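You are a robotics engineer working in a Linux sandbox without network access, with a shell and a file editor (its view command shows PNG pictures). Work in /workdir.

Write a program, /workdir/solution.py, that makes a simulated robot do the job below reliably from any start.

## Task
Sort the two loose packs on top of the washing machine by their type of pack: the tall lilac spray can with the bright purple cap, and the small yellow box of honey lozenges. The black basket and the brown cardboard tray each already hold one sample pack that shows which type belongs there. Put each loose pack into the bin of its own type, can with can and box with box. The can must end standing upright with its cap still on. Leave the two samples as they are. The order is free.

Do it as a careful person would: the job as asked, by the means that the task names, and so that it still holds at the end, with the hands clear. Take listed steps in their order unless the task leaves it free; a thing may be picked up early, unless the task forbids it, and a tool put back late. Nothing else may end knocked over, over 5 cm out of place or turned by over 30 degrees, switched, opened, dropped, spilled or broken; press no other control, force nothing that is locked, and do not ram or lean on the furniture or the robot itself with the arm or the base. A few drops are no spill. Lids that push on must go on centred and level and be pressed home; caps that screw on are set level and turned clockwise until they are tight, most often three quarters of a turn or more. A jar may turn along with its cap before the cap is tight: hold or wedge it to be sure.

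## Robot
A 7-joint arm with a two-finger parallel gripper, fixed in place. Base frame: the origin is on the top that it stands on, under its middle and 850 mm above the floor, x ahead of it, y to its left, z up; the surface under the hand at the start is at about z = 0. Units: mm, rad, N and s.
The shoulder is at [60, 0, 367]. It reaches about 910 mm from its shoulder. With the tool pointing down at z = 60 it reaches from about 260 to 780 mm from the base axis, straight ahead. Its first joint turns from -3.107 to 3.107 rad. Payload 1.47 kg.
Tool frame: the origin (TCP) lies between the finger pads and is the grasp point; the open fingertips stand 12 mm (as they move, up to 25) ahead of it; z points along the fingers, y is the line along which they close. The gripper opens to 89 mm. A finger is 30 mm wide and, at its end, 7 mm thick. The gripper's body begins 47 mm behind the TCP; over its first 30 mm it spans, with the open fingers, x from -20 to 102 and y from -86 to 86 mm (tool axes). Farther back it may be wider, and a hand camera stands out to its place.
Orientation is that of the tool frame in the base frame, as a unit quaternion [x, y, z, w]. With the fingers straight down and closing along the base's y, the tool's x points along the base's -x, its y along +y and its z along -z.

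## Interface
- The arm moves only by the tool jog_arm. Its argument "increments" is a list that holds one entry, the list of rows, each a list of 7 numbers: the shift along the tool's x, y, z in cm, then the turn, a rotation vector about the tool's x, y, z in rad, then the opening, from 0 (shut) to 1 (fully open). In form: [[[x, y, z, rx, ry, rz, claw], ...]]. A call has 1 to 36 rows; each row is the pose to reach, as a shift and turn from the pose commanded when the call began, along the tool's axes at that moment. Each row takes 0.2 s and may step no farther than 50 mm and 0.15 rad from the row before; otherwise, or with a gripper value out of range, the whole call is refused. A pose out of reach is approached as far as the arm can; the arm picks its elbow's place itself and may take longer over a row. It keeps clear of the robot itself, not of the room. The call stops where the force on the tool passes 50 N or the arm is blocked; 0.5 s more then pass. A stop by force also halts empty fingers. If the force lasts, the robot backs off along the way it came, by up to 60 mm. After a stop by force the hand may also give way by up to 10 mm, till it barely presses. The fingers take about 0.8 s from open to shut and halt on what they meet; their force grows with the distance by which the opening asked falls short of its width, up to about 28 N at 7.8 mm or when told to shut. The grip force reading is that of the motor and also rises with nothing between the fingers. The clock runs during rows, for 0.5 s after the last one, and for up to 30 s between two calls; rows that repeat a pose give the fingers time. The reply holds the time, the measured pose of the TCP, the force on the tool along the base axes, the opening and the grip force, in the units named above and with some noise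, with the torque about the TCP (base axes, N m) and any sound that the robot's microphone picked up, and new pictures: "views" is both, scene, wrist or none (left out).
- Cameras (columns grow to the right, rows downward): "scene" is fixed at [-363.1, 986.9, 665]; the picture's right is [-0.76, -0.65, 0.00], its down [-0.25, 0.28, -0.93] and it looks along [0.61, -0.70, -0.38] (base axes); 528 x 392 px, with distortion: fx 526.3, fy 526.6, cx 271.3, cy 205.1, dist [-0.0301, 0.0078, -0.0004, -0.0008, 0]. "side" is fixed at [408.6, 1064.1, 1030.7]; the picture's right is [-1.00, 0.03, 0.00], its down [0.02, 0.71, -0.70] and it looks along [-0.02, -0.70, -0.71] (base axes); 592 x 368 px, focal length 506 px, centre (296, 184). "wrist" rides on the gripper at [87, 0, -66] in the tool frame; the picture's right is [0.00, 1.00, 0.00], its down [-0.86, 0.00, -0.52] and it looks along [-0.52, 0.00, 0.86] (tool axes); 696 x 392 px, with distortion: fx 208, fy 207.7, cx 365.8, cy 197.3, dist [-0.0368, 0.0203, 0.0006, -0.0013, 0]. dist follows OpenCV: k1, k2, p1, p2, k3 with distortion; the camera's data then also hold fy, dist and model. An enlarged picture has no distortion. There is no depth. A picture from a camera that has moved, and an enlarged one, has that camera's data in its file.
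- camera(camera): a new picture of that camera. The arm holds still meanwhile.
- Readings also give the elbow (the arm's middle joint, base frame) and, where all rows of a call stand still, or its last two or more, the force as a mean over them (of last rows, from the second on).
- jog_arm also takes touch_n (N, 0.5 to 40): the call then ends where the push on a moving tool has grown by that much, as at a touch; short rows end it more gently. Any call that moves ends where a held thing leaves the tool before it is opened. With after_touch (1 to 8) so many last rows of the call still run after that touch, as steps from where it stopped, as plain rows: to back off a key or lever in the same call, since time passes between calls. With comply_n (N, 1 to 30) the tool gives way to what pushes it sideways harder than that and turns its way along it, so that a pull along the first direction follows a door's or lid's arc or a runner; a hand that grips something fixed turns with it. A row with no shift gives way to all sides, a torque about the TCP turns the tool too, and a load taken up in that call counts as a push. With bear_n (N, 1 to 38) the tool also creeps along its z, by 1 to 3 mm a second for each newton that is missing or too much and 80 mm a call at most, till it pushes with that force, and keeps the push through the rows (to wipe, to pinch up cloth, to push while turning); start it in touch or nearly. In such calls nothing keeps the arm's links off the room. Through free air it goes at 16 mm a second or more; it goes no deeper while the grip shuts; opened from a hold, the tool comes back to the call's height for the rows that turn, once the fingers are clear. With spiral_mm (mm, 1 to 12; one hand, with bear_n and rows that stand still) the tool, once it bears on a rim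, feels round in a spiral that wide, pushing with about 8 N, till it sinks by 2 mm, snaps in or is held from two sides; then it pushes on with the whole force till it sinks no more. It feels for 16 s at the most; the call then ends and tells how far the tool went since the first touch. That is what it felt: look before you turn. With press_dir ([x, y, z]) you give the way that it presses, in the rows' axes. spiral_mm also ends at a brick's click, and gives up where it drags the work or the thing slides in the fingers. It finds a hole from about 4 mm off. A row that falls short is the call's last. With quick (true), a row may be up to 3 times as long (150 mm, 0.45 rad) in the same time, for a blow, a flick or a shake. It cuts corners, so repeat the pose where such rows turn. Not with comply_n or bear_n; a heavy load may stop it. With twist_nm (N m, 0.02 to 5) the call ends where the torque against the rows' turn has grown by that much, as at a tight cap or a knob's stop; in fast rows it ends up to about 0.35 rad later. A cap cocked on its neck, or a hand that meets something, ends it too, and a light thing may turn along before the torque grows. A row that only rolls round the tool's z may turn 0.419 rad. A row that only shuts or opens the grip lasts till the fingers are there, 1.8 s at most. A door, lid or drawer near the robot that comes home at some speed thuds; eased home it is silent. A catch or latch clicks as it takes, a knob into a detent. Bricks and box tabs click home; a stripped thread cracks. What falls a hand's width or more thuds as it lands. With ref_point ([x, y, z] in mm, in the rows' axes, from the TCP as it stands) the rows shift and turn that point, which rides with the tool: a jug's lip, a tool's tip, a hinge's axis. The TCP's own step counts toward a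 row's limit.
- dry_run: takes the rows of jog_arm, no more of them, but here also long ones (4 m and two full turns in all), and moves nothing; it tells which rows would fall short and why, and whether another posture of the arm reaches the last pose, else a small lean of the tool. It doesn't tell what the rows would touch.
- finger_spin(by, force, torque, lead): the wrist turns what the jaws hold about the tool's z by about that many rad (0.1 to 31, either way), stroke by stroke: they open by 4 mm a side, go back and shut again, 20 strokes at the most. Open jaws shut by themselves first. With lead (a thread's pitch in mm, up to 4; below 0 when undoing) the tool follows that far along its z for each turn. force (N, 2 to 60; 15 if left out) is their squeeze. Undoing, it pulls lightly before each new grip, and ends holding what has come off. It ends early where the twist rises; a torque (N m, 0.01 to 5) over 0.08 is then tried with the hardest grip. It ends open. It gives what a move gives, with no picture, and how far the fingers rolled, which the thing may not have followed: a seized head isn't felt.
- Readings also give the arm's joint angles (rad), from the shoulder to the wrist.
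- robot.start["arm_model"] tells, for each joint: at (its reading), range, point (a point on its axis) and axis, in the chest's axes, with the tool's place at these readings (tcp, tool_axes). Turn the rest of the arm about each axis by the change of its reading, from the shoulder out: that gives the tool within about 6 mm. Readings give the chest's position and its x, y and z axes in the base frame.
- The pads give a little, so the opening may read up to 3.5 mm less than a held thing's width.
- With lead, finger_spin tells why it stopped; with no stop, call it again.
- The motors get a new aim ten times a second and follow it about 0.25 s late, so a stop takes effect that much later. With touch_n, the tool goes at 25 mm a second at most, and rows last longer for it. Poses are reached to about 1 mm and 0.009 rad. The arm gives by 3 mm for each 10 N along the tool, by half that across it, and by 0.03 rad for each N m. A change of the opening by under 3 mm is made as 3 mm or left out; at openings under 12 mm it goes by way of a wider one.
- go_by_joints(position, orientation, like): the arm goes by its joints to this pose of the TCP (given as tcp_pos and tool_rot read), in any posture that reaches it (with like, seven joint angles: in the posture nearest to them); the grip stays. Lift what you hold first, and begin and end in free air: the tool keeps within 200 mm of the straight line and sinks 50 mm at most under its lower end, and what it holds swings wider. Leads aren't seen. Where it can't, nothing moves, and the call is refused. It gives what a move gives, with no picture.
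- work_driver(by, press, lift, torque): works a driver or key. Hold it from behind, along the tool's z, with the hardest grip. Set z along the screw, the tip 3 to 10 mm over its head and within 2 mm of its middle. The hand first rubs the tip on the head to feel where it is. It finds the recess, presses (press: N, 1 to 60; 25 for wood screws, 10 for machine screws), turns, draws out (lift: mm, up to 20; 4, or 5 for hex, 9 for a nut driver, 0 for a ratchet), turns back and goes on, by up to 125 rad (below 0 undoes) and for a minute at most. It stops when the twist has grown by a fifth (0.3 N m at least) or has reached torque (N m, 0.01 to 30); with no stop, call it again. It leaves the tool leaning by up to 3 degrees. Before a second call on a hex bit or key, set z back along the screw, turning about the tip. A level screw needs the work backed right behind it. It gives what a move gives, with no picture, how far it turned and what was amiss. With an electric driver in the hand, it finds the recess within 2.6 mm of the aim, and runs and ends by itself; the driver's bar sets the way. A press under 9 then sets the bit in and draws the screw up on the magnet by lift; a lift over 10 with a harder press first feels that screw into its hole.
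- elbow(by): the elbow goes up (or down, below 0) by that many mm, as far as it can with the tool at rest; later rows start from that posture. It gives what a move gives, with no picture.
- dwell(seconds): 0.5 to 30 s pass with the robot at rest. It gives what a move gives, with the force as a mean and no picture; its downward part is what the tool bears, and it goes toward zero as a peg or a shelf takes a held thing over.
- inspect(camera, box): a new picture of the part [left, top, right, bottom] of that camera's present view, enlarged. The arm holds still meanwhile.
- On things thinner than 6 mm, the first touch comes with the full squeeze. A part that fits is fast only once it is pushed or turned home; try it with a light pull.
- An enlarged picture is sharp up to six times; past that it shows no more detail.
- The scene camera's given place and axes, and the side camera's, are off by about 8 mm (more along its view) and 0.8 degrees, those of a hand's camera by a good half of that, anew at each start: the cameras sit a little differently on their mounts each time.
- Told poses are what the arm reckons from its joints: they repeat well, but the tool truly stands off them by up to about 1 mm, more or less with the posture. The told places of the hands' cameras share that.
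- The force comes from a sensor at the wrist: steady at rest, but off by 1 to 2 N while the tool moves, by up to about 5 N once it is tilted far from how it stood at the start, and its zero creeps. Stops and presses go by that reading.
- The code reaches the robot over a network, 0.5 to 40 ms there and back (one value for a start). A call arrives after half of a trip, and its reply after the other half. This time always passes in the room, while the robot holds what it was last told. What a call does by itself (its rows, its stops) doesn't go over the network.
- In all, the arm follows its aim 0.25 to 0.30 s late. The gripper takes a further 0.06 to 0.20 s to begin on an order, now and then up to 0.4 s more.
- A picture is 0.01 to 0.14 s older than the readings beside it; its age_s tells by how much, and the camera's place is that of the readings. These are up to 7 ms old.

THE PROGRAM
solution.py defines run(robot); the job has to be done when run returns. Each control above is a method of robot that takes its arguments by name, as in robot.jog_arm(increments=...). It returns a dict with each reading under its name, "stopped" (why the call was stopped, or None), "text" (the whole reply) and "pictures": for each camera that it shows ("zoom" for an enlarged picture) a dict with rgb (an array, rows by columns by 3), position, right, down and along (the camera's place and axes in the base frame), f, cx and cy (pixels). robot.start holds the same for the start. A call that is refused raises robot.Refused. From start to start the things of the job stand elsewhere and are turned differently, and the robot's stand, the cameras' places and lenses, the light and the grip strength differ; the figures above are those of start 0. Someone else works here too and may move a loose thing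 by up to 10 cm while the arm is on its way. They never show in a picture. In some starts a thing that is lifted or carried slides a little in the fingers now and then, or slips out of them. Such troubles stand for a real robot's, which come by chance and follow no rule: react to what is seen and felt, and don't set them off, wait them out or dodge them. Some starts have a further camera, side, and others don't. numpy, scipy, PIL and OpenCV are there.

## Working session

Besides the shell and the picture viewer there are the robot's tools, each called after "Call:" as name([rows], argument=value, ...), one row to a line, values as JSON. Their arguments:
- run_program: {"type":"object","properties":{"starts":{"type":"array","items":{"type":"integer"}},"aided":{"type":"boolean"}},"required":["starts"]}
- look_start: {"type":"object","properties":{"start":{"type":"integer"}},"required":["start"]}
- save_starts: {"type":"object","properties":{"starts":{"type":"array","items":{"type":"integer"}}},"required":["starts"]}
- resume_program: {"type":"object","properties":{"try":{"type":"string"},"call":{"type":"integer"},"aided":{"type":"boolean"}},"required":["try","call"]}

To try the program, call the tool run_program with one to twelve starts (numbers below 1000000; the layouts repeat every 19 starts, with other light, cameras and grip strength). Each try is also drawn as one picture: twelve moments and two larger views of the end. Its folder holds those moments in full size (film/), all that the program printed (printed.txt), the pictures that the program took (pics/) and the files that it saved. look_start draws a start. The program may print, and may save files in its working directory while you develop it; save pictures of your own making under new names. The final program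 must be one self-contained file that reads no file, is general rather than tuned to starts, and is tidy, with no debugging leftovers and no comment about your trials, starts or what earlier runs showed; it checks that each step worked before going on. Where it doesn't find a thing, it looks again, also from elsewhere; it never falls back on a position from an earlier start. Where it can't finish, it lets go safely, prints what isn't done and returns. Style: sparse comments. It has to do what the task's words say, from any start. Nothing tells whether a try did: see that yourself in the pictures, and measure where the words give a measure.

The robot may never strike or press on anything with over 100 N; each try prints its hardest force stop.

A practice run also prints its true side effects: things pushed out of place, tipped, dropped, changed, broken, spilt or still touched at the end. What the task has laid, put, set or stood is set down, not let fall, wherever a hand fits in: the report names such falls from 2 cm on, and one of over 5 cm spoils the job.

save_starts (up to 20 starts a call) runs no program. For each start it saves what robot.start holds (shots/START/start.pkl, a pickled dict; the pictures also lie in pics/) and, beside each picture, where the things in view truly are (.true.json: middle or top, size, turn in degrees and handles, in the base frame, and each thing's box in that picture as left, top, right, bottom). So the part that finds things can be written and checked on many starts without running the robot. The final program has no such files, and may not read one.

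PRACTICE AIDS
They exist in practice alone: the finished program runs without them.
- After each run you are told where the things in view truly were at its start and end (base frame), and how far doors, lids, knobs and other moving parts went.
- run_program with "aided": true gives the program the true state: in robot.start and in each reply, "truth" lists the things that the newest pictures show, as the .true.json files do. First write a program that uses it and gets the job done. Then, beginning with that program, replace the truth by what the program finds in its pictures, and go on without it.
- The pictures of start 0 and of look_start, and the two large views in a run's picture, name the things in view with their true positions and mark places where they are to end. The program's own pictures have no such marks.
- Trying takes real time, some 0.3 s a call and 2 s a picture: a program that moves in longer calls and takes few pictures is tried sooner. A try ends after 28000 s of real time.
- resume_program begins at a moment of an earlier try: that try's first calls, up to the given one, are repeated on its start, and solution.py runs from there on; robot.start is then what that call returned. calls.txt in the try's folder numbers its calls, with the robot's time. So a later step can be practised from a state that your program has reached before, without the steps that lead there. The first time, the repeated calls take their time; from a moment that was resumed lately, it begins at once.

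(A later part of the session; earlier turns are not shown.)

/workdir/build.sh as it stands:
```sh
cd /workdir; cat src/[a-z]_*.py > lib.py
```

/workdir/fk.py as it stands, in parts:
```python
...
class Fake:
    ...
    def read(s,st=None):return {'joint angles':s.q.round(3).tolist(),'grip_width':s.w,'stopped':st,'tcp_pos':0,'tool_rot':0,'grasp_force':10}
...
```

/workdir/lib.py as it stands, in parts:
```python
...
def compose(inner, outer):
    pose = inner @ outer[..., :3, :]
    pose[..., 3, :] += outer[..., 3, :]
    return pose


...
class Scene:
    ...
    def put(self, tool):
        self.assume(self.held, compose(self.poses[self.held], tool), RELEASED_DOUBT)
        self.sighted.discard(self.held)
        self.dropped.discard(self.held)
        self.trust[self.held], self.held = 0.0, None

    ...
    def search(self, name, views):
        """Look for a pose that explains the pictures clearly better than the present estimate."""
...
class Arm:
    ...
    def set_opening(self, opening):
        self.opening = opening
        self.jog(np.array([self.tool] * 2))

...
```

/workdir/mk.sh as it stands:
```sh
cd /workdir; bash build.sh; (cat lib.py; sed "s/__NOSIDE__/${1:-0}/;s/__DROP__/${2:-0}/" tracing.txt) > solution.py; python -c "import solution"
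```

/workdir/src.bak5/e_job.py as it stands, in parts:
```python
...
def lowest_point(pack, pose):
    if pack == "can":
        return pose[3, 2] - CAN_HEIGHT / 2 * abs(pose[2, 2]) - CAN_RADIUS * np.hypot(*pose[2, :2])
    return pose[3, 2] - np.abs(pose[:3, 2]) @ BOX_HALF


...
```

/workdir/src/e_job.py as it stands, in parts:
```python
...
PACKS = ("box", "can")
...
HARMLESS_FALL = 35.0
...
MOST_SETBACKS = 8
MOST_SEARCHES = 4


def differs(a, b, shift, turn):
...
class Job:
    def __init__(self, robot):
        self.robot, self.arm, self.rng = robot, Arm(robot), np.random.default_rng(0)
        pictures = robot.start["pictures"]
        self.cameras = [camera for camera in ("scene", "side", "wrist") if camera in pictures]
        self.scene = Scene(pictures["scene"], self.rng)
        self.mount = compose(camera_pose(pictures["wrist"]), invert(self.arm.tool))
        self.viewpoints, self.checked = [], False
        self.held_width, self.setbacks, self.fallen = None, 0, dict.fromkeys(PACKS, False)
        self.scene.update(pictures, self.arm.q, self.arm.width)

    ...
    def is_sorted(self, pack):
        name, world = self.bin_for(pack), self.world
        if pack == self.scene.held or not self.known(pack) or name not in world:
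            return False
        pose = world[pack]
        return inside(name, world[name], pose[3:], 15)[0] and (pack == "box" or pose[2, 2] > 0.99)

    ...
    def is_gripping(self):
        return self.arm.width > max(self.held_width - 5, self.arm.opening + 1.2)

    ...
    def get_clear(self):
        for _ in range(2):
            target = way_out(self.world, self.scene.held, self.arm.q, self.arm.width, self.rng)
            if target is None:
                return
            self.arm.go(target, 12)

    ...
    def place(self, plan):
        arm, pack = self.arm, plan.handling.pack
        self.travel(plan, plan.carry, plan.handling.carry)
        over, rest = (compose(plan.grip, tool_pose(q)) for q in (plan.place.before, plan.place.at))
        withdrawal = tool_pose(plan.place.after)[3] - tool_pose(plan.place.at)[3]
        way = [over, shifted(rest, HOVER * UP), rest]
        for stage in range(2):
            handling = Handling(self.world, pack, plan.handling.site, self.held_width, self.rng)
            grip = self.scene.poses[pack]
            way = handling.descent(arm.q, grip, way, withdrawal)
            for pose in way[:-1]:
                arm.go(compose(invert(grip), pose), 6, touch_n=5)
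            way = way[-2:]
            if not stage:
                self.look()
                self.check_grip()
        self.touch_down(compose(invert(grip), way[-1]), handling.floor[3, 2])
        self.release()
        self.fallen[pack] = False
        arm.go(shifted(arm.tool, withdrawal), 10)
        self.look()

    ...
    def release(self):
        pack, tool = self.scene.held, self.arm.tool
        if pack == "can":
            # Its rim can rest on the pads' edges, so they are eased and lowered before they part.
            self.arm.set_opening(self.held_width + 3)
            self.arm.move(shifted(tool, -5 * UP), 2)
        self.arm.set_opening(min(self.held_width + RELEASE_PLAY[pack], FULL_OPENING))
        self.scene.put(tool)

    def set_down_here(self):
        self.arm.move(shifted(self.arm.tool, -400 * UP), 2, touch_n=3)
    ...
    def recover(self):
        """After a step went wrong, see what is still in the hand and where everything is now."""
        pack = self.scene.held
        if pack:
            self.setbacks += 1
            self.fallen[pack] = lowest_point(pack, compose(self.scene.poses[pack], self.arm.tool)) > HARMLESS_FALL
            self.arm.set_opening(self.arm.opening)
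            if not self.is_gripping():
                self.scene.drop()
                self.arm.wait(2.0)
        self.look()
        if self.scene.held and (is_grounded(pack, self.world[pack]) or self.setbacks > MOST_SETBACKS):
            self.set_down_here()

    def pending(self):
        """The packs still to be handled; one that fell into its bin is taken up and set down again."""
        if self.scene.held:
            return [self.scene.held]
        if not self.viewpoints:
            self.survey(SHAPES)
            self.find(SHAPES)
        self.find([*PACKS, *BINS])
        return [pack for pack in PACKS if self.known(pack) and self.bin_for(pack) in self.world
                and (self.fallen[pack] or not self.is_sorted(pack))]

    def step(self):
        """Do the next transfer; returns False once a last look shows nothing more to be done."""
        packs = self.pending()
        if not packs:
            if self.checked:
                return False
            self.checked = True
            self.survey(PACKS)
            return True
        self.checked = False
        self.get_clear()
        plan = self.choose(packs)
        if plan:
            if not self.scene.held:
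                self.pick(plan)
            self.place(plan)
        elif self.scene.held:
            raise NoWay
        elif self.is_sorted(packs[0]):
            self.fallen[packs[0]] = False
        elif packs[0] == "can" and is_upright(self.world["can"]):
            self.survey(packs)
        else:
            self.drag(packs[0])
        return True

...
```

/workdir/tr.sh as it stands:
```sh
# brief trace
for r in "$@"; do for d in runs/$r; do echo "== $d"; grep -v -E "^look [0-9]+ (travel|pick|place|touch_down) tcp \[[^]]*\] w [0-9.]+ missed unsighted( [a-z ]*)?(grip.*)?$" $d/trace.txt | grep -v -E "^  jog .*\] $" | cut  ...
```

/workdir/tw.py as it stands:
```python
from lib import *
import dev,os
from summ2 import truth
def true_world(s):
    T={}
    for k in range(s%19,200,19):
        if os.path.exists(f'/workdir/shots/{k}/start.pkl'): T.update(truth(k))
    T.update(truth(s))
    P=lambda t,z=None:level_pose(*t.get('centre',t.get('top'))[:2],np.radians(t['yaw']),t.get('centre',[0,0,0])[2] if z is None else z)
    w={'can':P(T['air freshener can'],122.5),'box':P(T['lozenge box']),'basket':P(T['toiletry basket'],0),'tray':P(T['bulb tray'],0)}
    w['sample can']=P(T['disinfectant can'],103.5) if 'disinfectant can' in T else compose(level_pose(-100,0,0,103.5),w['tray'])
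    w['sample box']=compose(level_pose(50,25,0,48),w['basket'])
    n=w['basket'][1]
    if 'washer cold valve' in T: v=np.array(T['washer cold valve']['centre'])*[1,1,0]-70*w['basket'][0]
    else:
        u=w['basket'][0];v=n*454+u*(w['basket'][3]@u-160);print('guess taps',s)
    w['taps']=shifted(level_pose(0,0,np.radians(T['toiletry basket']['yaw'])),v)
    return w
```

```bash
cd /workdir && python - <<'E'
def sub(f,a,b):
    s=open(f).read();assert s.count(a)==1,(f,a,s.count(a));open(f,'w').write(s.replace(a,b))
f='src/e_job.py'
sub(f,'''MOST_SEARCHES = 4
''','''MOST_SEARCHES = 4
MOST_RETAKES = 4
''')
sub(f,'self.held_width, self.setbacks, self.fallen = None, 0, dict.fromkeys(PACKS, False)','self.held_width, self.setbacks, self.retakes = None, 0, dict.fromkeys(PACKS, 0)')
sub(f,'''        self.release()
        self.fallen[pack] = False
''','''        self.release()
''')
sub(f,'''        self.scene.put(tool)
''','''        self.scene.put(tool)
        self.retakes[pack] = 0
''')
sub(f,'''            self.fallen[pack] = lowest_point(pack, compose(self.scene.poses[pack], self.arm.tool)) > HARMLESS_FALL
            self.arm.set_opening(self.arm.opening)
            if not self.is_gripping():
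''','''            self.arm.set_opening(self.arm.opening)
            if not self.is_gripping():
                fall = lowest_point(pack, compose(self.scene.poses[pack], self.arm.tool))
                self.retakes[pack] = MOST_RETAKES if fall > HARMLESS_FALL else 0
''')
sub(f,'and (self.fallen[pack] or not self.is_sorted(pack))]','and (self.retakes[pack] > 0 or not self.is_sorted(pack))]')
sub(f,'''        self.checked = False
        self.get_clear()
''','''        self.checked = False
        self.retakes[packs[0]] -= self.is_sorted(packs[0])
        self.get_clear()
''')
sub(f,'self.fallen[packs[0]] = False','self.retakes[packs[0]] = 0')
E
bash mk.sh; sed -n 262,322p src/e_job.py; export OMP_NUM_THREADS=1 OPENBLAS_NUM_THREADS=1; sed -n 1,80p fk.py | cut -c1-200
```

```text
        if arm.move(shifted(arm.tool, -(DRAG_HOVER + 10) * UP), 2, touch_n=3):
            arm.move(shifted(arm.tool, shift), 4, bear_n=4, press_dir=(-arm.tool[:3, 2]).tolist())
        self.scene.settle(pack, shifted(pose, shift))
        arm.go(shifted(arm.tool, DRAG_HOVER * UP), 10)
        self.look()

    def recover(self):
        """After a step went wrong, see what is still in the hand and where everything is now."""
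        pack = self.scene.held
        if pack:
            self.setbacks += 1
            self.arm.set_opening(self.arm.opening)
            if not self.is_gripping():
                fall = lowest_point(pack, compose(self.scene.poses[pack], self.arm.tool))
                self.retakes[pack] = MOST_RETAKES if fall > HARMLESS_FALL else 0
                self.scene.drop()
                self.arm.wait(2.0)
        self.look()
        if self.scene.held and (is_grounded(pack, self.world[pack]) or self.setbacks > MOST_SETBACKS):
            self.set_down_here()

    def pending(self):
        """The packs still to be handled; one that fell into its bin is taken up and set down again."""
        if self.scene.held:
            return [self.scene.held]
        if not self.viewpoints:
            self.survey(SHAPES)
            self.find(SHAPES)
        self.find([*PACKS, *BINS])
        return [pack for pack in PACKS if self.known(pack) and self.bin_for(pack) in self.world
                and (self.retakes[pack] > 0 or not self.is_sorted(pack))]

    def step(self):
        """Do the next transfer; returns False once a last look shows nothing more to be done."""
        packs = self.pending()
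        if not packs:
            if self.checked:
                return False
            self.checked = True
            self.survey(PACKS)
            return True
        self.checked = False
        self.retakes[packs[0]] -= self.is_sorted(packs[0])
        self.get_clear()
        plan = self.choose(packs)
        if plan:
            if not self.scene.held:
                self.pick(plan)
            self.place(plan)
        elif self.scene.held:
            raise NoWay
        elif self.is_sorted(packs[0]):
            self.retakes[packs[0]] = 0
        elif packs[0] == "can" and is_upright(self.world["can"]):
            self.survey(packs)
        else:
            self.drag(packs[0])
        return True

    def finish(self):
        """Set down whatever is still held and take the hand away."""
# kinematic stand-in: runs the Job's motions on true layouts, reports interruptions and least clearance
import sys,time,types,importlib,os,collections
from tw import true_world
import dev,numpy as np
M=importlib.import_module(os.environ.get('LIB','lib'))
class Fake:
    class Refused(Exception):pass
    def __init__(s,q):s.q=np.array(q,float);s.w=88.8;s.log=[];s.sw=0;s.job=None;s.start=s.read()
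    def read(s,st=None):return {'joint angles':s.q.round(3).tolist(),'grip_width':s.w,'stopped':st,'tcp_pos':0,'tool_rot':0,'grasp_force':10}
    def jog_arm(s,increments,views=None,**o):
        R=np.array(increments[0]);T=M.tool_pose(s.q);prev=T
        for r in R:
            P=M.moved(T,r[:3]*10@T[:3],r[3:6]@T[:3])
            for p in M.straight_poses(prev,P,4):
                for _ in range(3):
                    st,miss=M.joint_step(s.q[None],p,1e-4);s.q=np.clip(s.q+np.clip(st[0],-.15,.15),M.JOINT_LOW,M.JOINT_HIGH)
                s.log.append((s.q.copy(),'jog'))
            prev=P
        s.w=R[-1,6]*88.8
        if abs(s.w-20.5)<.1:s.w=24
        if abs(s.w-45)<.1:s.w=54
        return s.read()
    def go_by_joints(s,position,orientation,like):
        for q in np.linspace(s.q,like,5)[1:]:s.log.append((q,'swivel'))
        s.q=np.array(like);s.sw+=1;return s.read()
    def dwell(s,seconds):return s.read()
class J(M.Job):
    def __init__(s,start,seed):
        s.rng=np.random.default_rng(seed);s.robot=Fake(dev.load(start)['joint angles']);s.arm=M.Arm(s.robot)
        s.scene=M.Scene({'position':[0,0,0]},s.rng);s.scene.poses.update(true_world(start));s.scene.sighted=set(M.SHAPES)
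        s.mount=np.array([[0,1,0],[-.855,0,-.519],[-.519,0,.855],[87,0,-66]]);s.viewpoints,s.checked=[],False
        s.held_width,s.setbacks,s.fallen=None,0,dict.fromkeys(M.PACKS,False);s.worst=(99,);s.minman=9
    def look(s):
        s.scene.poses['arm']=s.arm.tool;s.scene.sighted=set(M.SHAPES)
        if s.robot.log:
            Q=np.array([q for q,_ in s.robot.log]);sp=M.Space(M.obstacles(s.world,0,['box','can']),24);g=sp.gaps(Q)
            n=len(sp.solids)+1;g=np.column_stack([g[:,:n]+6,g[:,2*n:2*n+6]]);g=np.where(g<g[:1]-2,g,99) if len(s.viewpoints)<=1 and sys._getframe(1).f_code.co_name in('survey','recover') else g;k=np.u
            s.worst=min(s.worst,(round(float(g.min())),s.robot.log[k[0]][1],int(k[1]),sys._getframe(1).f_code.co_name,'%d/%d'%(k[0],len(g))));s.robot.log=[]
    def touch_down(s,rest,floor):s.arm.go(rest);s.look()
if __name__=='__main__':
  seed=int(sys.argv[1])
  for start in map(int,sys.argv[2:]):
    t=time.time();j=J(start,seed);tr=[]
    for _ in range(20):
        try:
            if not j.step():break
        except (M.Interrupted,M.NoWay) as e:
            import traceback;tr.append(str(e)[:22]+'@'+'/'.join(f.name for f in traceback.extract_tb(e.__traceback__)[2:]));j.recover()
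    print(start,seed,'ok' if all(map(j.is_sorted,M.PACKS)) else 'FAIL','worst',j.worst,'swivels',j.robot.sw,tr,'%.0fs'%(time.time()-t),flush=True)
```

```bash
cd /workdir && sed -i 's/s.held_width,s.setbacks,s.fallen=None,0,dict.fromkeys(M.PACKS,False)/s.held_width,s.setbacks,s.retakes=None,0,dict.fromkeys(M.PACKS,0)/' fk.py && export OMP_NUM_THREADS=1 OPENBLAS_NUM_THREADS=1 && (python fk.py 5 0 3 4 > f1.txt 2>&1 & python fk.py 5 5 7 12 > f2.txt 2>&1; wait); cat f1.txt f2.txt; bash mk.sh; tail -c 300 solution.py
```

```text
0 5 ok worst (19, 'jog', 12, 'pick', '0/28') swivels 11 [] 15s
3 5 ok worst (18, 'jog', 7, 'place', '3/84') swivels 18 [] 15s
4 5 ok worst (23, 'jog', 7, 'travel', '71/104') swivels 12 [] 15s
5 5 ok worst (33, 'jog', 7, 'travel', '79/80') swivels 12 [] 16s
7 5 ok worst (20, 'jog', 7, 'travel', '50/60') swivels 15 [] 15s
12 5 ok worst (16, 'jog', 7, 'place', '7/92') swivels 23 [] 15s
b.recover=_rec
_run=run
def run(robot):
    if 0:robot.start['pictures'].pop('side',None)
    try:_run(robot)
    finally:_pk.dump(_PATHS,open('paths.pkl','wb'));_pk.dump(_LOG,open('ulog.pkl','wb'));open('jogs.txt','w').write('\n'.join(_CALLS)+'\n');open('trace.txt','w').write('\n'.join(_OUT)+'\n')
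```

Call:
run_program(starts=[84,85,86,87,88,89,90,91])

```text
start 84: the program ran to its end; ended at 177 s after 115 calls; force stops 0; side effects: none; picture: runs/027_start84/film.png
truly, at the start (base frame, mm): lozenge box middle [159.0, -256.0, 35.0], turned 101.0 degrees; black basket top [347.0, -340.0, 3.0], turned -90.0 degrees; air freshener can middle [69.0, -201.0, 106.0], turned 127.0 degrees; bulb tray top [327.0, -40.0, 3.0], turned -90.0 degrees; air freshener can cap middle [69.0, -201.0, 220.0], turned 127.0 degrees; washer cold valve middle [454.0, -250.0, 170.0], turned to 90.0 degrees (shut 0.0, open 90.0); washer hot valve middle [454.0, -110.0, 170.0], turned to 90.0 degrees (shut 0.0, open 90.0); wool wash bottle middle [334.0, -233.0, 623.0], turned -89.0 degrees; toiletry basket middle [347.0, -340.0, 59.0], turned -90.0 degrees; stain powder tub middle [352.0, -346.0, 586.0], turned -91.0 degrees; disinfectant can cap middle [327.0, 60.0, 179.0], turned -90.0 degrees; face mask box middle [372.0, -390.0, 49.0], turned -90.0 degrees; fabric softener bottle middle [337.0, -118.0, 653.0], turned -88.0 degrees; stain powder tub cap middle [352.0, -346.0, 637.0], turned -91.0 degrees; bulb tray middle [327.0, -40.0, 18.0], turned -90.0 degrees; disinfectant can middle [327.0, 60.0, 87.0], turned -90.0 degrees
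truly, at the end (base frame, mm): lozenge box middle [348.0, -287.0, 39.0], turned 140.0 degrees; black basket top [347.0, -340.0, 3.0], turned -90.0 degrees; air freshener can middle [323.0, -61.0, 110.0], turned 102.0 degrees; stain powder tub middle [353.0, -470.0, 586.0], turned -88.0 degrees; stain stick middle [320.0, -567.0, 580.0], turned -98.0 degrees; face mask box middle [372.0, -390.0, 49.0], turned -90.0 degrees; stain powder tub middle [352.0, -346.0, 586.0], turned -91.0 degrees; toiletry basket middle [347.0, -340.0, 59.0], turned -90.0 degrees; washer cold valve middle [454.0, -250.0, 170.0], turned to 90.0 degrees (shut 0.0, open 90.0); stain stick cap middle [320.0, -567.0, 620.0], turned -98.0 degrees; stain powder tub cap middle [353.0, -470.0, 637.0], turned -88.0 degrees; stain powder tub cap middle [352.0, -346.0, 637.0], turned -91.0 degrees; wool wash bottle middle [334.0, -233.0, 623.0], turned -89.0 degrees; spray starch can middle [329.0, -633.0, 624.0], turned -92.0 degrees; air freshener can cap middle [323.0, -61.0, 224.0], turned 102.0 degrees; handkerchief middle [122.0, -671.0, 1.0], its own corners [[-13.0, -547.0, 1.0], [-29.0, -768.0, 1.0], [250.0, -789.0, 1.0], [266.0, -569.0, 1.0]], 100% lying open
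truly, parts that move: washer cold valve turns from 0 (shut) to 90 (open) degrees: 90 at the start, 90 to 90 on the way, 90 at the end; washer hot valve turns from 0 (shut) to 90 (open) degrees: 90 at the start, 90 to 90 on the way, 90 at the end; washing machine program dial turns from 0 (shut) to 315 (open) degrees: 0 at the start, 0 to 0 on the way, 0 at the end; washing machine soap drawer slides from 0 (shut) to 200 (open) mm: 0 at the start, 0 to 0 on the way, 0 at the end
The box is in its bin.
The can is in its bin.

start 85: the program ran to its end; ended at 415 s after 261 calls; force stops 0; side effects: none; picture: runs/027_start85/film.png
truly, at the start (base frame, mm): lozenge box middle [121.0, -421.0, 35.0], turned -87.0 degrees; air freshener can middle [203.0, -154.0, 106.0], turned 91.0 degrees; bulb tray top [344.0, -40.0, 3.0], turned -90.0 degrees; air freshener can cap middle [203.0, -154.0, 220.0], turned 91.0 degrees; stain powder tub middle [353.0, -470.0, 586.0], turned -88.0 degrees; stain powder tub middle [352.0, -346.0, 586.0], turned -91.0 degrees; stain stick middle [320.0, -567.0, 580.0], turned -98.0 degrees; toiletry basket middle [364.0, -340.0, 59.0], turned -90.0 degrees; stain stick middle [366.0, -566.0, 580.0], turned -95.0 degrees; face mask box middle [389.0, -390.0, 49.0], turned -90.0 degrees; washer cold valve middle [454.0, -250.0, 170.0], turned to 90.0 degrees (shut 0.0, open 90.0); stain stick cap middle [320.0, -567.0, 620.0], turned -98.0 degrees; wool wash bottle middle [334.0, -233.0, 623.0], turned -89.0 degrees; stain stick cap middle [366.0, -566.0, 620.0], turned -95.0 degrees; spray starch can middle [329.0, -633.0, 624.0], turned -92.0 degrees; handkerchief middle [122.0, -671.0, 1.0], its own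 corners [[-13.0, -547.0, 1.0], [-29.0, -768.0, 1.0], [250.0, -789.0, 1.0], [266.0, -569.0, 1.0]], 100% lying open
truly, at the end (base frame, mm): lozenge box middle [364.0, -290.0, 47.0], turned -15.0 degrees; black basket top [365.0, -340.0, 3.0], turned -90.0 degrees; air freshener can middle [347.0, -89.0, 110.0], turned 93.0 degrees; bulb tray top [344.0, -40.0, 3.0], turned -90.0 degrees; washer cold valve middle [454.0, -250.0, 170.0], turned to 90.0 degrees (shut 0.0, open 90.0); air freshener can cap middle [347.0, -89.0, 224.0], turned 93.0 degrees; stain powder tub middle [352.0, -346.0, 586.0], turned -91.0 degrees; toiletry basket middle [365.0, -340.0, 59.0], turned -90.0 degrees; washer hot valve middle [454.0, -110.0, 170.0], turned to 90.0 degrees (shut 0.0, open 90.0); face mask box middle [389.0, -390.0, 49.0], turned -90.0 degrees; wool wash bottle middle [334.0, -233.0, 623.0], turned -89.0 degrees; stain powder tub middle [353.0, -470.0, 586.0], turned -88.0 degrees; fabric softener bottle middle [337.0, -118.0, 653.0], turned -88.0 degrees; stain stick middle [320.0, -567.0, 580.0], turned -98.0 degrees; disinfectant can cap middle [344.0, 60.0, 179.0], turned -90.0 degrees; stain stick middle [366.0, -566.0, 580.0], turned -95.0 degrees
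truly, parts that move: washer cold valve turns from 0 (shut) to 90 (open) degrees: 90 at the start, 90 to 90 on the way, 90 at the end; washing machine program dial turns from 0 (shut) to 315 (open) degrees: 0 at the start, 0 to 0 on the way, 0 at the end; washer hot valve turns from 0 (shut) to 90 (open) degrees: 90 at the start, 90 to 90 on the way, 90 at the end; washing machine soap drawer slides from 0 (shut) to 200 (open) mm: 0 at the start, 0 to 0 on the way, 0 at the end; tumble dryer water tank slides from 0 (shut) to 200 (open) mm: 0 at the start, 0 to 0 on the way, 0 at the end
Looking again: stopped in row 11: the held thing left the tool; the commanded pose is now the measured one
Looking again: stopped in row 6: the held thing left the tool; the commanded pose is now the measured one
Looking again: stopped in row 9: the held thing left the tool; the commanded pose is now the measured one
The box is in its bin.
The can is in its bin.

start 86: the program ran to its end; ended at 218 s after 136 calls; force stops 0; side effects: none; picture: runs/027_start86/film.png
truly, at the start (base frame, mm): lozenge box middle [322.0, -257.0, 35.0], turned -177.0 degrees; black basket top [419.0, -61.0, 3.0], turned -45.0 degrees; air freshener can middle [81.0, -198.0, 106.0], turned -36.0 degrees; bulb tray top [185.0, 157.0, 3.0], turned -47.0 degrees; air freshener can cap middle [81.0, -198.0, 220.0], turned -36.0 degrees; toiletry basket middle [419.0, -61.0, 59.0], turned -45.0 degrees; face mask box middle [472.0, -79.0, 49.0], turned -45.0 degrees; handkerchief middle [561.0, -388.0, 1.0], its own corners [[378.0, -396.0, 1.0], [523.0, -563.0, 1.0], [735.0, -381.0, 1.0], [590.0, -214.0, 1.0]], 100% lying open; tumble dryer water tank middle [424.0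, -483.0, -82.0], slid to 0.0 (shut 0.0, open 200.0); washing machine program dial middle [36.0, -212.0, -73.0], turned to 0.0 degrees (shut 0.0, open 315.0)
truly, at the end (base frame, mm): lozenge box middle [380.0, -22.0, 39.0], turned -175.0 degrees; black basket top [419.0, -61.0, 3.0], turned -45.0 degrees; air freshener can middle [224.0, 118.0, 110.0], turned -35.0 degrees; bulb tray top [185.0, 157.0, 3.0], turned -47.0 degrees; stain powder tub middle [493.0, 5.0, 586.0], turned -46.0 degrees; wool wash bottle middle [400.0, 72.0, 623.0], turned -44.0 degrees; stain powder tub cap middle [493.0, 5.0, 637.0], turned -46.0 degrees; stain powder tub middle [582.0, -82.0, 586.0], turned -43.0 degrees; air freshener can cap middle [224.0, 119.0, 224.0], turned -35.0 degrees; wool wash bottle middle [456.0, 125.0, 623.0], turned -44.0 degrees; stain powder tub cap middle [582.0, -82.0, 637.0], turned -43.0 degrees; fabric softener bottle middle [321.0, 155.0, 653.0], turned -43.0 degrees; stain stick middle [627.0, -175.0, 580.0], turned -53.0 degrees; washer cold valve middle [498.0, 145.0, 170.0], turned to 90.0 degrees (shut 0.0, open 90.0); stain stick middle [659.0, -141.0, 580.0], turned -50.0 degrees; stain stick cap middle [627.0, -175.0, 620.0], turned -53.0 degrees
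truly, parts that move: tumble dryer water tank slides from 0 (shut) to 200 (open) mm: 0 at the start, 0 to 0 on the way, 0 at the end; washing machine program dial turns from 0 (shut) to 315 (open) degrees: 0 at the start, 0 to 0 on the way, 0 at the end; washer cold valve turns from 0 (shut) to 90 (open) degrees: 90 at the start, 90 to 90 on the way, 90 at the end; washing machine soap drawer slides from 0 (shut) to 200 (open) mm: 0 at the start, 0 to 0 on the way, 0 at the end; washer hot valve turns from 0 (shut) to 90 (open) degrees: 90 at the start, 90 to 90 on the way, 90 at the end
Looking again: the tray is not where it was
The box is in its bin.
The can is in its bin.

start 87: the program ran to its end; ended at 224 s after 136 calls; force stops 0; side effects: none; picture: runs/027_start87/film.png
truly, at the start (base frame, mm): lozenge box middle [190.0, 159.0, 35.0], turned -43.0 degrees; black basket top [366.0, 144.0, 3.0], turned -135.0 degrees; air freshener can middle [310.0, 380.0, 106.0], turned 129.0 degrees; bulb tray top [563.0, 370.0, 3.0], turned -135.0 degrees; air freshener can cap middle [310.0, 380.0, 220.0], turned 129.0 degrees; toiletry basket middle [366.0, 144.0, 59.0], turned -135.0 degrees; face mask box middle [348.0, 91.0, 49.0], turned -135.0 degrees; disinfectant can cap middle [634.0, 441.0, 179.0], turned -135.0 degrees; bulb tray middle [563.0, 370.0, 18.0], turned -135.0 degrees; wool wash bottle middle [567.0, 95.0, 623.0], turned -134.0 degrees; stain powder tub middle [500.0, 2.0, 586.0], turned -136.0 degrees; washing machine program dial middle [283.0, 459.0, -73.0], turned to 0.0 degrees (shut 0.0, open 315.0); disinfectant can middle [634.0, 441.0, 87.0], turned -135.0 degrees; washing machine power button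 middle [179.0, 344.0, -89.0], slid to -0.0 (shut 0.0, open 2.0)
truly, at the end (base frame, mm): lozenge box middle [401.0, 177.0, 39.0], turned 4.0 degrees; black basket top [366.0, 144.0, 3.0], turned -135.0 degrees; air freshener can middle [548.0, 355.0, 110.0], turned 81.0 degrees; bulb tray top [564.0, 370.0, 3.0], turned -135.0 degrees; wool wash bottle middle [567.0, 95.0, 623.0], turned -134.0 degrees; stain powder tub middle [500.0, 2.0, 586.0], turned -136.0 degrees; air freshener can cap middle [548.0, 355.0, 224.0], turned 81.0 degrees; fabric softener bottle middle [650.0, 174.0, 653.0], turned -133.0 degrees; fabric softener bottle middle [749.0, 277.0, 653.0], turned -137.0 degrees; disinfectant can cap middle [634.0, 441.0, 179.0], turned -135.0 degrees; toiletry basket middle [366.0, 144.0, 59.0], turned -135.0 degrees; washer cold valve middle [639.0, -3.0, 170.0], turned to 90.0 degrees (shut 0.0, open 90.0); face mask box middle [348.0, 91.0, 49.0], turned -135.0 degrees; washer hot valve middle [738.0, 96.0, 170.0], turned to 90.0 degrees (shut 0.0, open 90.0)
truly, parts that move: washing machine program dial turns from 0 (shut) to 315 (open) degrees: 0 at the start, 0 to 0 on the way, 0 at the end; washing machine power button slides from 0 (shut) to 2 (open) mm: -0 at the start, -0 to -0 on the way, -0 at the end; washing machine start button slides from 0 (shut) to 2 (open) mm: -0 at the start, -0 to -0 on the way, -0 at the end; tumble dryer water tank slides from 0 (shut) to 200 (open) mm: 0 at the start, 0 to 0 on the way, 0 at the end; tumble dryer program dial turns from 0 (shut) to 315 (open) degrees: 0 at the start, 0 to 0 on the way, 0 at the end; washer cold valve turns from 0 (shut) to 90 (open) degrees: 90 at the start, 90 to 90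 on the way, 90 at the end; washer hot valve turns from 0 (shut) to 90 (open) degrees: 90 at the start, 90 to 90 on the way, 90 at the end; washing machine soap drawer slides from 0 (shut) to 200 (open) mm: 0 at the start, 0 to 0 on the way, 0 at the end
Looking again: the sample box is not where it was
Looking again: the sample box is not where it was
Looking again: the sample box is not where it was
The box is in its bin.
The can is in its bin.

start 88: the program ran to its end; ended at 183 s after 121 calls; force stops 0; side effects: none; picture: runs/027_start88/film.png
truly, at the start (base frame, mm): lozenge box middle [373.0, 179.0, 35.0], turned -56.0 degrees; black basket top [479.0, 30.0, 3.0], turned -135.0 degrees; air freshener can middle [407.0, 337.0, 106.0], turned -126.0 degrees; bulb tray top [677.0, 257.0, 3.0], turned -135.0 degrees; air freshener can cap middle [407.0, 337.0, 220.0], turned -126.0 degrees; toiletry basket middle [479.0, 30.0, 59.0], turned -135.0 degrees; face mask box middle [461.0, -23.0, 49.0], turned -135.0 degrees; washer cold valve middle [639.0, -3.0, 170.0], turned to 90.0 degrees (shut 0.0, open 90.0); stain powder tub middle [500.0, 2.0, 586.0], turned -136.0 degrees; washer hot valve middle [738.0, 96.0, 170.0], turned to 90.0 degrees (shut 0.0, open 90.0); stain powder tub middle [413.0, -87.0, 586.0], turned -133.0 degrees; wool wash bottle middle [567.0, 95.0, 623.0], turned -134.0 degrees; stain stick middle [320.0, -132.0, 580.0], turned -143.0 degrees; stain powder tub cap middle [500.0, 2.0, 637.0], turned -136.0 degrees; bulb tray middle [677.0, 257.0, 18.0], turned -135.0 degrees; handkerchief middle [107.0, -66.0, 1.0], its own corners [[99.0, 117.0, 1.0], [-68.0, -28.0, 1.0], [114.0, -240.0, 1.0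], [281.0, -95.0, 1.0]], 100% lying open
truly, at the end (base frame, mm): lozenge box middle [516.0, 64.0, 39.0], turned -91.0 degrees; air freshener can middle [639.0, 210.0, 110.0], turned -128.0 degrees; bulb tray top [677.0, 257.0, 3.0], turned -135.0 degrees; air freshener can cap middle [639.0, 210.0, 224.0], turned -128.0 degrees; disinfectant can cap middle [747.0, 328.0, 179.0], turned -135.0 degrees; disinfectant can middle [747.0, 328.0, 87.0], turned -135.0 degrees; bulb tray middle [677.0, 257.0, 18.0], turned -135.0 degrees; washing machine soap drawer middle [476.0, 522.0, -80.0], slid to 0.0 (shut 0.0, open 200.0); toiletry basket middle [479.0, 31.0, 59.0], turned -135.0 degrees; washing machine program dial middle [283.0, 459.0, -73.0], turned to 0.0 degrees (shut 0.0, open 315.0); washer cold valve middle [639.0, -3.0, 170.0], turned to 90.0 degrees (shut 0.0, open 90.0); face mask box middle [461.0, -22.0, 49.0], turned -135.0 degrees
truly, parts that move: washer cold valve turns from 0 (shut) to 90 (open) degrees: 90 at the start, 90 to 90 on the way, 90 at the end; washer hot valve turns from 0 (shut) to 90 (open) degrees: 90 at the start, 90 to 90 on the way, 90 at the end; washing machine program dial turns from 0 (shut) to 315 (open) degrees: 0 at the start, 0 to 0 on the way, 0 at the end; washing machine power button slides from 0 (shut) to 2 (open) mm: -0 at the start, -0 to -0 on the way, -0 at the end; washing machine start button slides from 0 (shut) to 2 (open) mm: -0 at the start, -0 to -0 on the way, -0 at the end; washing machine soap drawer slides from 0 (shut) to 200 (open) mm: 0 at the start, 0 to 0 on the way, 0 at the end
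The box is in its bin.
The can is in its bin.

start 89: the program ran to its end; ended at 179 s after 123 calls; force stops 0; side effects: none; picture: runs/027_start89/film.png
truly, at the start (base frame, mm): lozenge box middle [91.0, -300.0, 35.0], turned 12.0 degrees; black basket top [376.0, -340.0, 3.0], turned -90.0 degrees; air freshener can middle [45.0, -207.0, 106.0], turned 86.0 degrees; bulb tray top [356.0, -40.0, 3.0], turned -90.0 degrees; air freshener can cap middle [45.0, -207.0, 220.0], turned 86.0 degrees; stain powder tub middle [352.0, -346.0, 586.0], turned -91.0 degrees; stain powder tub middle [354.0, -470.0, 586.0], turned -88.0 degrees; stain stick middle [320.0, -567.0, 580.0], turned -98.0 degrees; wool wash bottle middle [334.0, -232.0, 623.0], turned -89.0 degrees; stain powder tub cap middle [352.0, -346.0, 637.0], turned -91.0 degrees; stain stick cap middle [320.0, -567.0, 620.0], turned -98.0 degrees; stain powder tub cap middle [354.0, -470.0, 637.0], turned -88.0 degrees; toiletry basket middle [376.0, -340.0, 59.0], turned -90.0 degrees; washer cold valve middle [454.0, -250.0, 170.0], turned to 90.0 degrees (shut 0.0, open 90.0); face mask box middle [401.0, -390.0, 49.0], turned -90.0 degrees; stain stick cap middle [366.0, -566.0, 620.0], turned -95.0 degrees
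truly, at the end (base frame, mm): lozenge box middle [376.0, -293.0, 39.0], turned 140.0 degrees; black basket top [376.0, -340.0, 3.0], turned -90.0 degrees; air freshener can middle [353.0, -95.0, 110.0], turned 51.0 degrees; washer cold valve middle [454.0, -250.0, 170.0], turned to 90.0 degrees (shut 0.0, open 90.0); toiletry basket middle [376.0, -340.0, 59.0], turned -90.0 degrees; face mask box middle [401.0, -390.0, 49.0], turned -90.0 degrees; air freshener can cap middle [353.0, -95.0, 224.0], turned 51.0 degrees; washer hot valve middle [454.0, -110.0, 170.0], turned to 90.0 degrees (shut 0.0, open 90.0); stain powder tub middle [352.0, -346.0, 586.0], turned -91.0 degrees; stain powder tub middle [354.0, -470.0, 586.0], turned -88.0 degrees; wool wash bottle middle [334.0, -232.0, 623.0], turned -89.0 degrees; wool wash bottle middle [411.0, -235.0, 623.0], turned -89.0 degrees; stain powder tub cap middle [352.0, -346.0, 637.0], turned -91.0 degrees; bulb tray middle [356.0, -40.0, 18.0], turned -90.0 degrees; stain stick middle [320.0, -567.0, 580.0], turned -98.0 degrees; stain stick middle [414.0, -568.0, 580.0], turned -98.0 degrees
truly, parts that move: washer cold valve turns from 0 (shut) to 90 (open) degrees: 90 at the start, 90 to 90 on the way, 90 at the end; washer hot valve turns from 0 (shut) to 90 (open) degrees: 90 at the start, 90 to 90 on the way, 90 at the end; washing machine program dial turns from 0 (shut) to 315 (open) degrees: 0 at the start, 0 to 0 on the way, 0 at the end; washing machine soap drawer slides from 0 (shut) to 200 (open) mm: 0 at the start, 0 to 0 on the way, 0 at the end
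The box is in its bin.
The can is in its bin.

start 90: the program ran to its end; ended at 184 s after 125 calls; force stops 0; side effects: none; picture: runs/027_start90/film.png
truly, at the start (base frame, mm): lozenge box middle [254.0, 345.0, 35.0], turned 141.0 degrees; black basket top [336.0, 173.0, 3.0], turned -135.0 degrees; air freshener can middle [362.0, 437.0, 106.0], turned -120.0 degrees; bulb tray top [534.0, 400.0, 3.0], turned -135.0 degrees; air freshener can cap middle [362.0, 437.0, 220.0], turned -120.0 degrees; toiletry basket middle [336.0, 173.0, 59.0], turned -135.0 degrees; face mask box middle [318.0, 120.0, 49.0], turned -135.0 degrees; washing machine power button middle [179.0, 344.0, -89.0], slid to -0.0 (shut 0.0, open 2.0); washing machine program dial middle [283.0, 459.0, -73.0], turned to 0.0 degrees (shut 0.0, open 315.0); washing machine start button middle [105.0, 270.0, -89.0], slid to -0.0 (shut 0.0, open 2.0)
truly, at the end (base frame, mm): lozenge box middle [369.0, 211.0, 39.0], turned -174.0 degrees; black basket top [336.0, 173.0, 3.0], turned -135.0 degrees; air freshener can middle [523.0, 385.0, 110.0], turned -160.0 degrees; bulb tray top [534.0, 400.0, 3.0], turned -135.0 degrees; air freshener can cap middle [523.0, 385.0, 224.0], turned -160.0 degrees; fabric softener bottle middle [650.0, 174.0, 653.0], turned -133.0 degrees; disinfectant can cap middle [604.0, 470.0, 179.0], turned -135.0 degrees; stain powder tub middle [500.0, 2.0, 586.0], turned -136.0 degrees; disinfectant can middle [604.0, 470.0, 87.0], turned -135.0 degrees; washer hot valve middle [738.0, 96.0, 170.0], turned to 90.0 degrees (shut 0.0, open 90.0); washer cold valve middle [639.0, -3.0, 170.0], turned to 90.0 degrees (shut 0.0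, open 90.0); stain powder tub middle [413.0, -87.0, 586.0], turned -133.0 degrees
truly, parts that move: washing machine power button slides from 0 (shut) to 2 (open) mm: -0 at the start, -0 to -0 on the way, -0 at the end; washing machine program dial turns from 0 (shut) to 315 (open) degrees: 0 at the start, 0 to 0 on the way, 0 at the end; washing machine start button slides from 0 (shut) to 2 (open) mm: -0 at the start, -0 to -0 on the way, -0 at the end; washing machine soap drawer slides from 0 (shut) to 200 (open) mm: 0 at the start, 0 to 0 on the way, 0 at the end; tumble dryer water tank slides from 0 (shut) to 200 (open) mm: 0 at the start, 0 to 0 on the way, 0 at the end; washer cold valve turns from 0 (shut) to 90 (open) degrees: 90 at the start, 90 to 90 on the way, 90 at the end; washer hot valve turns from 0 (shut) to 90 (open) degrees: 90 at the start, 90 to 90 on the way, 90 at the end
The box is in its bin.
The can is in its bin.

start 91: the program ran to its end; ended at 175 s after 113 calls; force stops 0; side effects: none; picture: runs/027_start91/film.png
truly, at the start (base frame, mm): lozenge box middle [269.0, 307.0, 35.0], turned 98.0 degrees; black basket top [336.0, 173.0, 3.0], turned -135.0 degrees; air freshener can middle [365.0, 434.0, 106.0], turned 79.0 degrees; bulb tray top [534.0, 400.0, 3.0], turned -135.0 degrees; face mask box middle [318.0, 120.0, 49.0], turned -135.0 degrees; toiletry basket middle [336.0, 173.0, 59.0], turned -135.0 degrees; washer cold valve middle [604.0, 32.0, 170.0], turned to 90.0 degrees (shut 0.0, open 90.0); air freshener can cap middle [365.0, 434.0, 220.0], turned 79.0 degrees; handkerchief middle [71.0, -30.0, 1.0], its own corners [[64.0, 153.0, 1.0], [-104.0, 8.0, 1.0], [79.0, -205.0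, 1.0], [246.0, -60.0, 1.0]], 100% lying open; wool wash bottle middle [531.0, 130.0, 623.0], turned -134.0 degrees; washer hot valve middle [703.0, 131.0, 170.0], turned to 90.0 degrees (shut 0.0, open 90.0)
truly, at the end (base frame, mm): lozenge box middle [374.0, 207.0, 39.0], turned 87.0 degrees; air freshener can middle [495.0, 366.0, 110.0], turned 62.0 degrees; bulb tray top [534.0, 400.0, 3.0], turned -135.0 degrees; air freshener can cap middle [495.0, 366.0, 224.0], turned 62.0 degrees; washing machine program dial middle [248.0, 495.0, -73.0], turned to 0.0 degrees (shut 0.0, open 315.0); toiletry basket middle [336.0, 173.0, 59.0], turned -135.0 degrees; disinfectant can cap middle [605.0, 470.0, 179.0], turned -135.0 degrees; face mask box middle [318.0, 120.0, 49.0], turned -135.0 degrees; bulb tray middle [534.0, 400.0, 18.0], turned -135.0 degrees; washing machine soap drawer middle [440.0, 557.0, -80.0], slid to 0.0 (shut 0.0, open 200.0); disinfectant can middle [605.0, 470.0, 87.0], turned -135.0 degrees
truly, parts that move: washer cold valve turns from 0 (shut) to 90 (open) degrees: 90 at the start, 90 to 90 on the way, 90 at the end; washer hot valve turns from 0 (shut) to 90 (open) degrees: 90 at the start, 90 to 90 on the way, 90 at the end; tumble dryer water tank slides from 0 (shut) to 200 (open) mm: 0 at the start, 0 to 0 on the way, 0 at the end; washing machine program dial turns from 0 (shut) to 315 (open) degrees: 0 at the start, 0 to 0 on the way, 0 at the end; washing machine soap drawer slides from 0 (shut) to 200 (open) mm: 0 at the start, 0 to 0 on the way, 0 at the end
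Looking again: the arm fell short
The box is in its bin.
The can is in its bin.
```

```bash
cd /workdir && W=150 bash tr.sh '027_start85' '027_start87' '027_start91' '027_start86'; for s in 84 85 86 87 88 89 90 91; do python - <<E
import re
f=[(max(abs(float(x)) for x in re.search(r' f\[(.*?)\]',l).group(1).split(',')),l[:90]) for l in open('runs/027_start$s/jogs.txt') if ' f[' in l]
print($s,max(f))
E
done
```

```text
== runs/027_start85
look 0 _i tcp [ 188. -423.  323.] w 88.9 missed unsighted 
look 1 survey tcp [ 161. -397.  357.] w 88.9 missed unsighted 
plan box basket 24s cost 4327 (264 2564)
  jog t 56.9 [ 207.6 -394.4  184. ] aim [ 252.8 -380.2  218.6] w 20.9 0.1 f [0.1, -0.1, 0.1] stopped in row 11: the held thing left the tool; the comm
!! stopped in row 11: the held thing left the tool; the commanded pose is now the measured one ['place', 'travel', '_fol', 'follow']
look 7 recover tcp [ 208. -394.  184.] w 20.9 +box missed unsighted 
plan box basket 0s None
plan can tray 8s cost 1333 (225 218)
plan box basket 0s None
  jog t 132.8 [343.9 -93.3 158.9] aim [344.1 -94.3 143.7] w 53.2 21.5 f [-0.5, 0.3, -2.9] stopped in row 17: the force on the tool changed by as much 
plan box basket 0s None
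plan box washer 0s None
look 17 drag tcp [ 245. -422.   98.] w 0.0 missed unsighted 
  jog t 162.4 [ 243.8 -423.3   47.3] aim [ 244.6 -421.7   37.9] w 0.0 19.4 f [-0.4, 0.4, 1.8] stopped in row 29: the force on the tool changed by as m
look 18 drag tcp [ 125. -376.   96.] w 0.0 missed unsighted 
plan box basket 6s None
plan box washer 8s cost 2363 (1319 129)
  jog t 212.6 [ 134.3 -364.1   87.8] aim [ 133.4 -363.5   86.9] w 66.9 0.1 f [0.2, 0.3, 1.1] stopped in row 6: the held thing left the tool; the comma
!! stopped in row 6: the held thing left the tool; the commanded pose is now the measured one ['pick', 'go']
look 22 recover tcp [ 135. -364.   87.] w 66.9 +box missed unsighted 
plan box basket 6s None
plan box washer 8s cost 1959 (1221 143)
  jog t 284.6 [  66.  -343.2   50.9] aim [  64.3 -342.8   40. ] w 69.2 5.4 f [0.3, 0.1, 1.0] stopped in row 18: the force on the tool changed by as mu
look 30 place tcp [  66. -351.  142.] w 81.3 box5 missed unsighted 
plan box basket 7s cost 3193 (446 1551)
  jog t 329.0 [  60.  -332.2  165.3] aim [  60.9 -331.5  174. ] w 20.9 0.1 f [0.2, -0.2, 0.3] stopped in row 9: the held thing left the tool; the comm
!! stopped in row 9: the held thing left the tool; the commanded pose is now the measured one ['pick', 'go']
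look 34 recover tcp [  61. -332.  165.] w 20.9 +box missed unsighted 
plan box basket 8s cost 2359 (416 1279)
  jog t 400.2 [ 362.9 -288.7   84. ] aim [ 361.6 -289.    68.9] w 23.6 6.9 f [0.6, -0.4, 0.6] stopped in row 16: the force on the tool changed by as m
look 44 survey tcp [ 292. -295.  314.] w 35.3 missed unsighted 
== runs/027_start87
look 0 _i tcp [297. 302. 342.] w 88.8 missed unsighted 
look 1 survey tcp [332. 434. 368.] w 88.8 missed unsighted 
plan box basket 26s cost 7928 (5463 1671)
plan can tray 9s cost 1240 (199 136)
plan box basket 11s cost 7051 (3937 1544)
  jog t 95.1 [401.9 177.3  77.8] aim [401.5 177.6  64.1] w 23.6 8.4 f [0.2, 0.0, 0.3] stopped in row 17: the force on the tool changed by as much 
plan can tray 10s cost 1230 (450 177)
look 12 pick tcp [333. 345. 190.] w 88.8 sample box25 missed unsighted sample box 
!! the sample box is not where it was ['pick', 'check_unchanged']
look 13 recover tcp [333. 345. 190.] w 88.8 missed unsighted sample box 
plan can tray 10s cost 939 (346 167)
look 14 travel tcp [352. 299. 198.] w 88.8 sample box9 missed unsighted sample box 
look 17 pick tcp [312. 378. 227.] w 53.2 sample box6 missed unsighted sample box grip [-40.    0.2  18.1] [ 0.95  0.01 -0.32]
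!! the sample box is not where it was ['pick', 'check_unchanged']
look 18 recover tcp [313. 378. 227.] w 53.2 missed unsighted sample box grip [-40.6  -0.1  18.5] [ 0.95  0.   -0.32]
plan can tray 5s cost 372 (0 181)
look 20 travel tcp [552. 352. 224.] w 53.2 sample box28 missed unsighted sample box grip [-39.5  -0.1  18.6] [ 0.95 -0.   -0.32]
!! the sample box is not where it was ['place', 'travel', 'check_unchanged']
look 21 recover tcp [552. 352. 224.] w 53.2 missed unsighted sample box grip [-39.4   0.1  18.6] [ 0.95 -0.   -0.32]
plan can tray 4s cost 232 (0 182)
  jog t 206.7 [549.2 350.3 171.5] aim [549.4 349.7 156.4] w 53.2 22.4 f [0.2, 0.3, -2.8] stopped in row 16: the force on the tool changed by as much 
look 26 survey tcp [423. 225. 441.] w 81.6 missed unsighted 
== runs/027_start91
look 0 _i tcp [310.  82. 277.] w 88.7 missed unsighted taps 
!! the arm fell short ['pending', 'survey', 'get_clear', 'go']
look 1 recover tcp [129. 123. 282.] w 88.7 +taps missed unsighted taps 
look 2 survey tcp [463. 468. 422.] w 88.7 missed unsighted 
plan box basket 25s cost 3547 (856 1971)
  jog t 91.6 [373.4 206.8  69.2] aim [373.7 206.1  56.3] w 23.6 8.4 f [0.0, 0.2, 0.1] stopped in row 16: the force on the tool changed by as much 
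plan can tray 6s cost 1014 (159 144)
  jog t 157.8 [493.3 368.1 158.6] aim [493.4 367.5 145.6] w 53.6 22.1 f [-0.5, 0.5, -3.0] stopped in row 17: the force on the tool changed by as much 
look 21 survey tcp [195. 462. 260.] w 82.1 missed unsighted 
== runs/027_start86
look 0 _i tcp [ 272. -313.  247.] w 88.7 missed unsighted taps can sample can 
look 1 survey tcp [ 269. -227.  407.] w 88.7 missed unsighted 
plan box basket 28s cost 3694 (342 1860)
  jog t 92.7 [379.9 -22.3  63.6] aim [380.5 -22.4  50.6] w 23.5 12.3 f [0.4, 0.0, 0.1] stopped in row 17: the force on the tool changed by as much 
plan can tray 9s cost 1455 (370 212)
look 12 travel tcp [ 172. -182.  197.] w 88.7 tray45 missed unsighted tray 
!! the tray is not where it was ['pick', 'travel', 'check_unchanged']
look 13 recover tcp [ 172. -182.  197.] w 88.7 missed unsighted tray 
look 14 survey tcp [ 417. -214.  339.] w 88.7 tray40 missed unsighted 
plan can tray 7s cost 1314 (439 190)
  jog t 198.2 [225.  117.  170.4] aim [224.9 116.5 157.3] w 53.6 22.5 f [0.5, -0.1, -3.1] stopped in row 17: the force on the tool changed by as much 
look 25 survey tcp [369. -66. 406.] w 82.1 missed unsighted 
84 (3.3, "19 ['move', 'go', 'place'] t153.0 n1 [323. -64. 192.] w53.5 f[-0.3, 0.4, -3.3]   q[0.846, ")
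85 (4.0, "17 ['move', 'drag', 'step'] t169.4 n32 [ 125. -376.   47.] w0.0 f[1.4, -0.7, 4.0]   q[0.77")
86 (3.3, "18 ['move', 'go', 'pick'] t161.8 n6 [  81. -199.  226.] w53.6 f[0.4, -0.5, -3.3]   q[-2.30")
87 (3.7, "5 ['set_opening', 'pick', 'step'] t68.9 n2 [195. 164.  74.] w23.6 f[-0.9, 1.2, 3.7]   q[0.")
88 (3.7, "16 ['move', 'go', 'pick'] t138.3 n12 [404. 342. 308.] w53.1 f[-0.6, -1.0, -3.7]   q[1.567,")
89 (3.6, "14 ['move', 'go', 'pick'] t132.2 n4 [  47. -210.  212.] w53.6 f[-0.5, 0.0, -3.6]   q[0.431")
90 (3.7, "15 ['move', 'go', 'place'] t147.8 n1 [524. 377. 214.] w53.5 f[-0.2, -0.2, -3.7]   q[1.004,")
91 (3.5, "17 ['move', 'go', 'place'] t148.6 n1 [492. 368. 212.] w53.6 f[-0.5, 0.4, -3.5]   q[1.07, 0")
```

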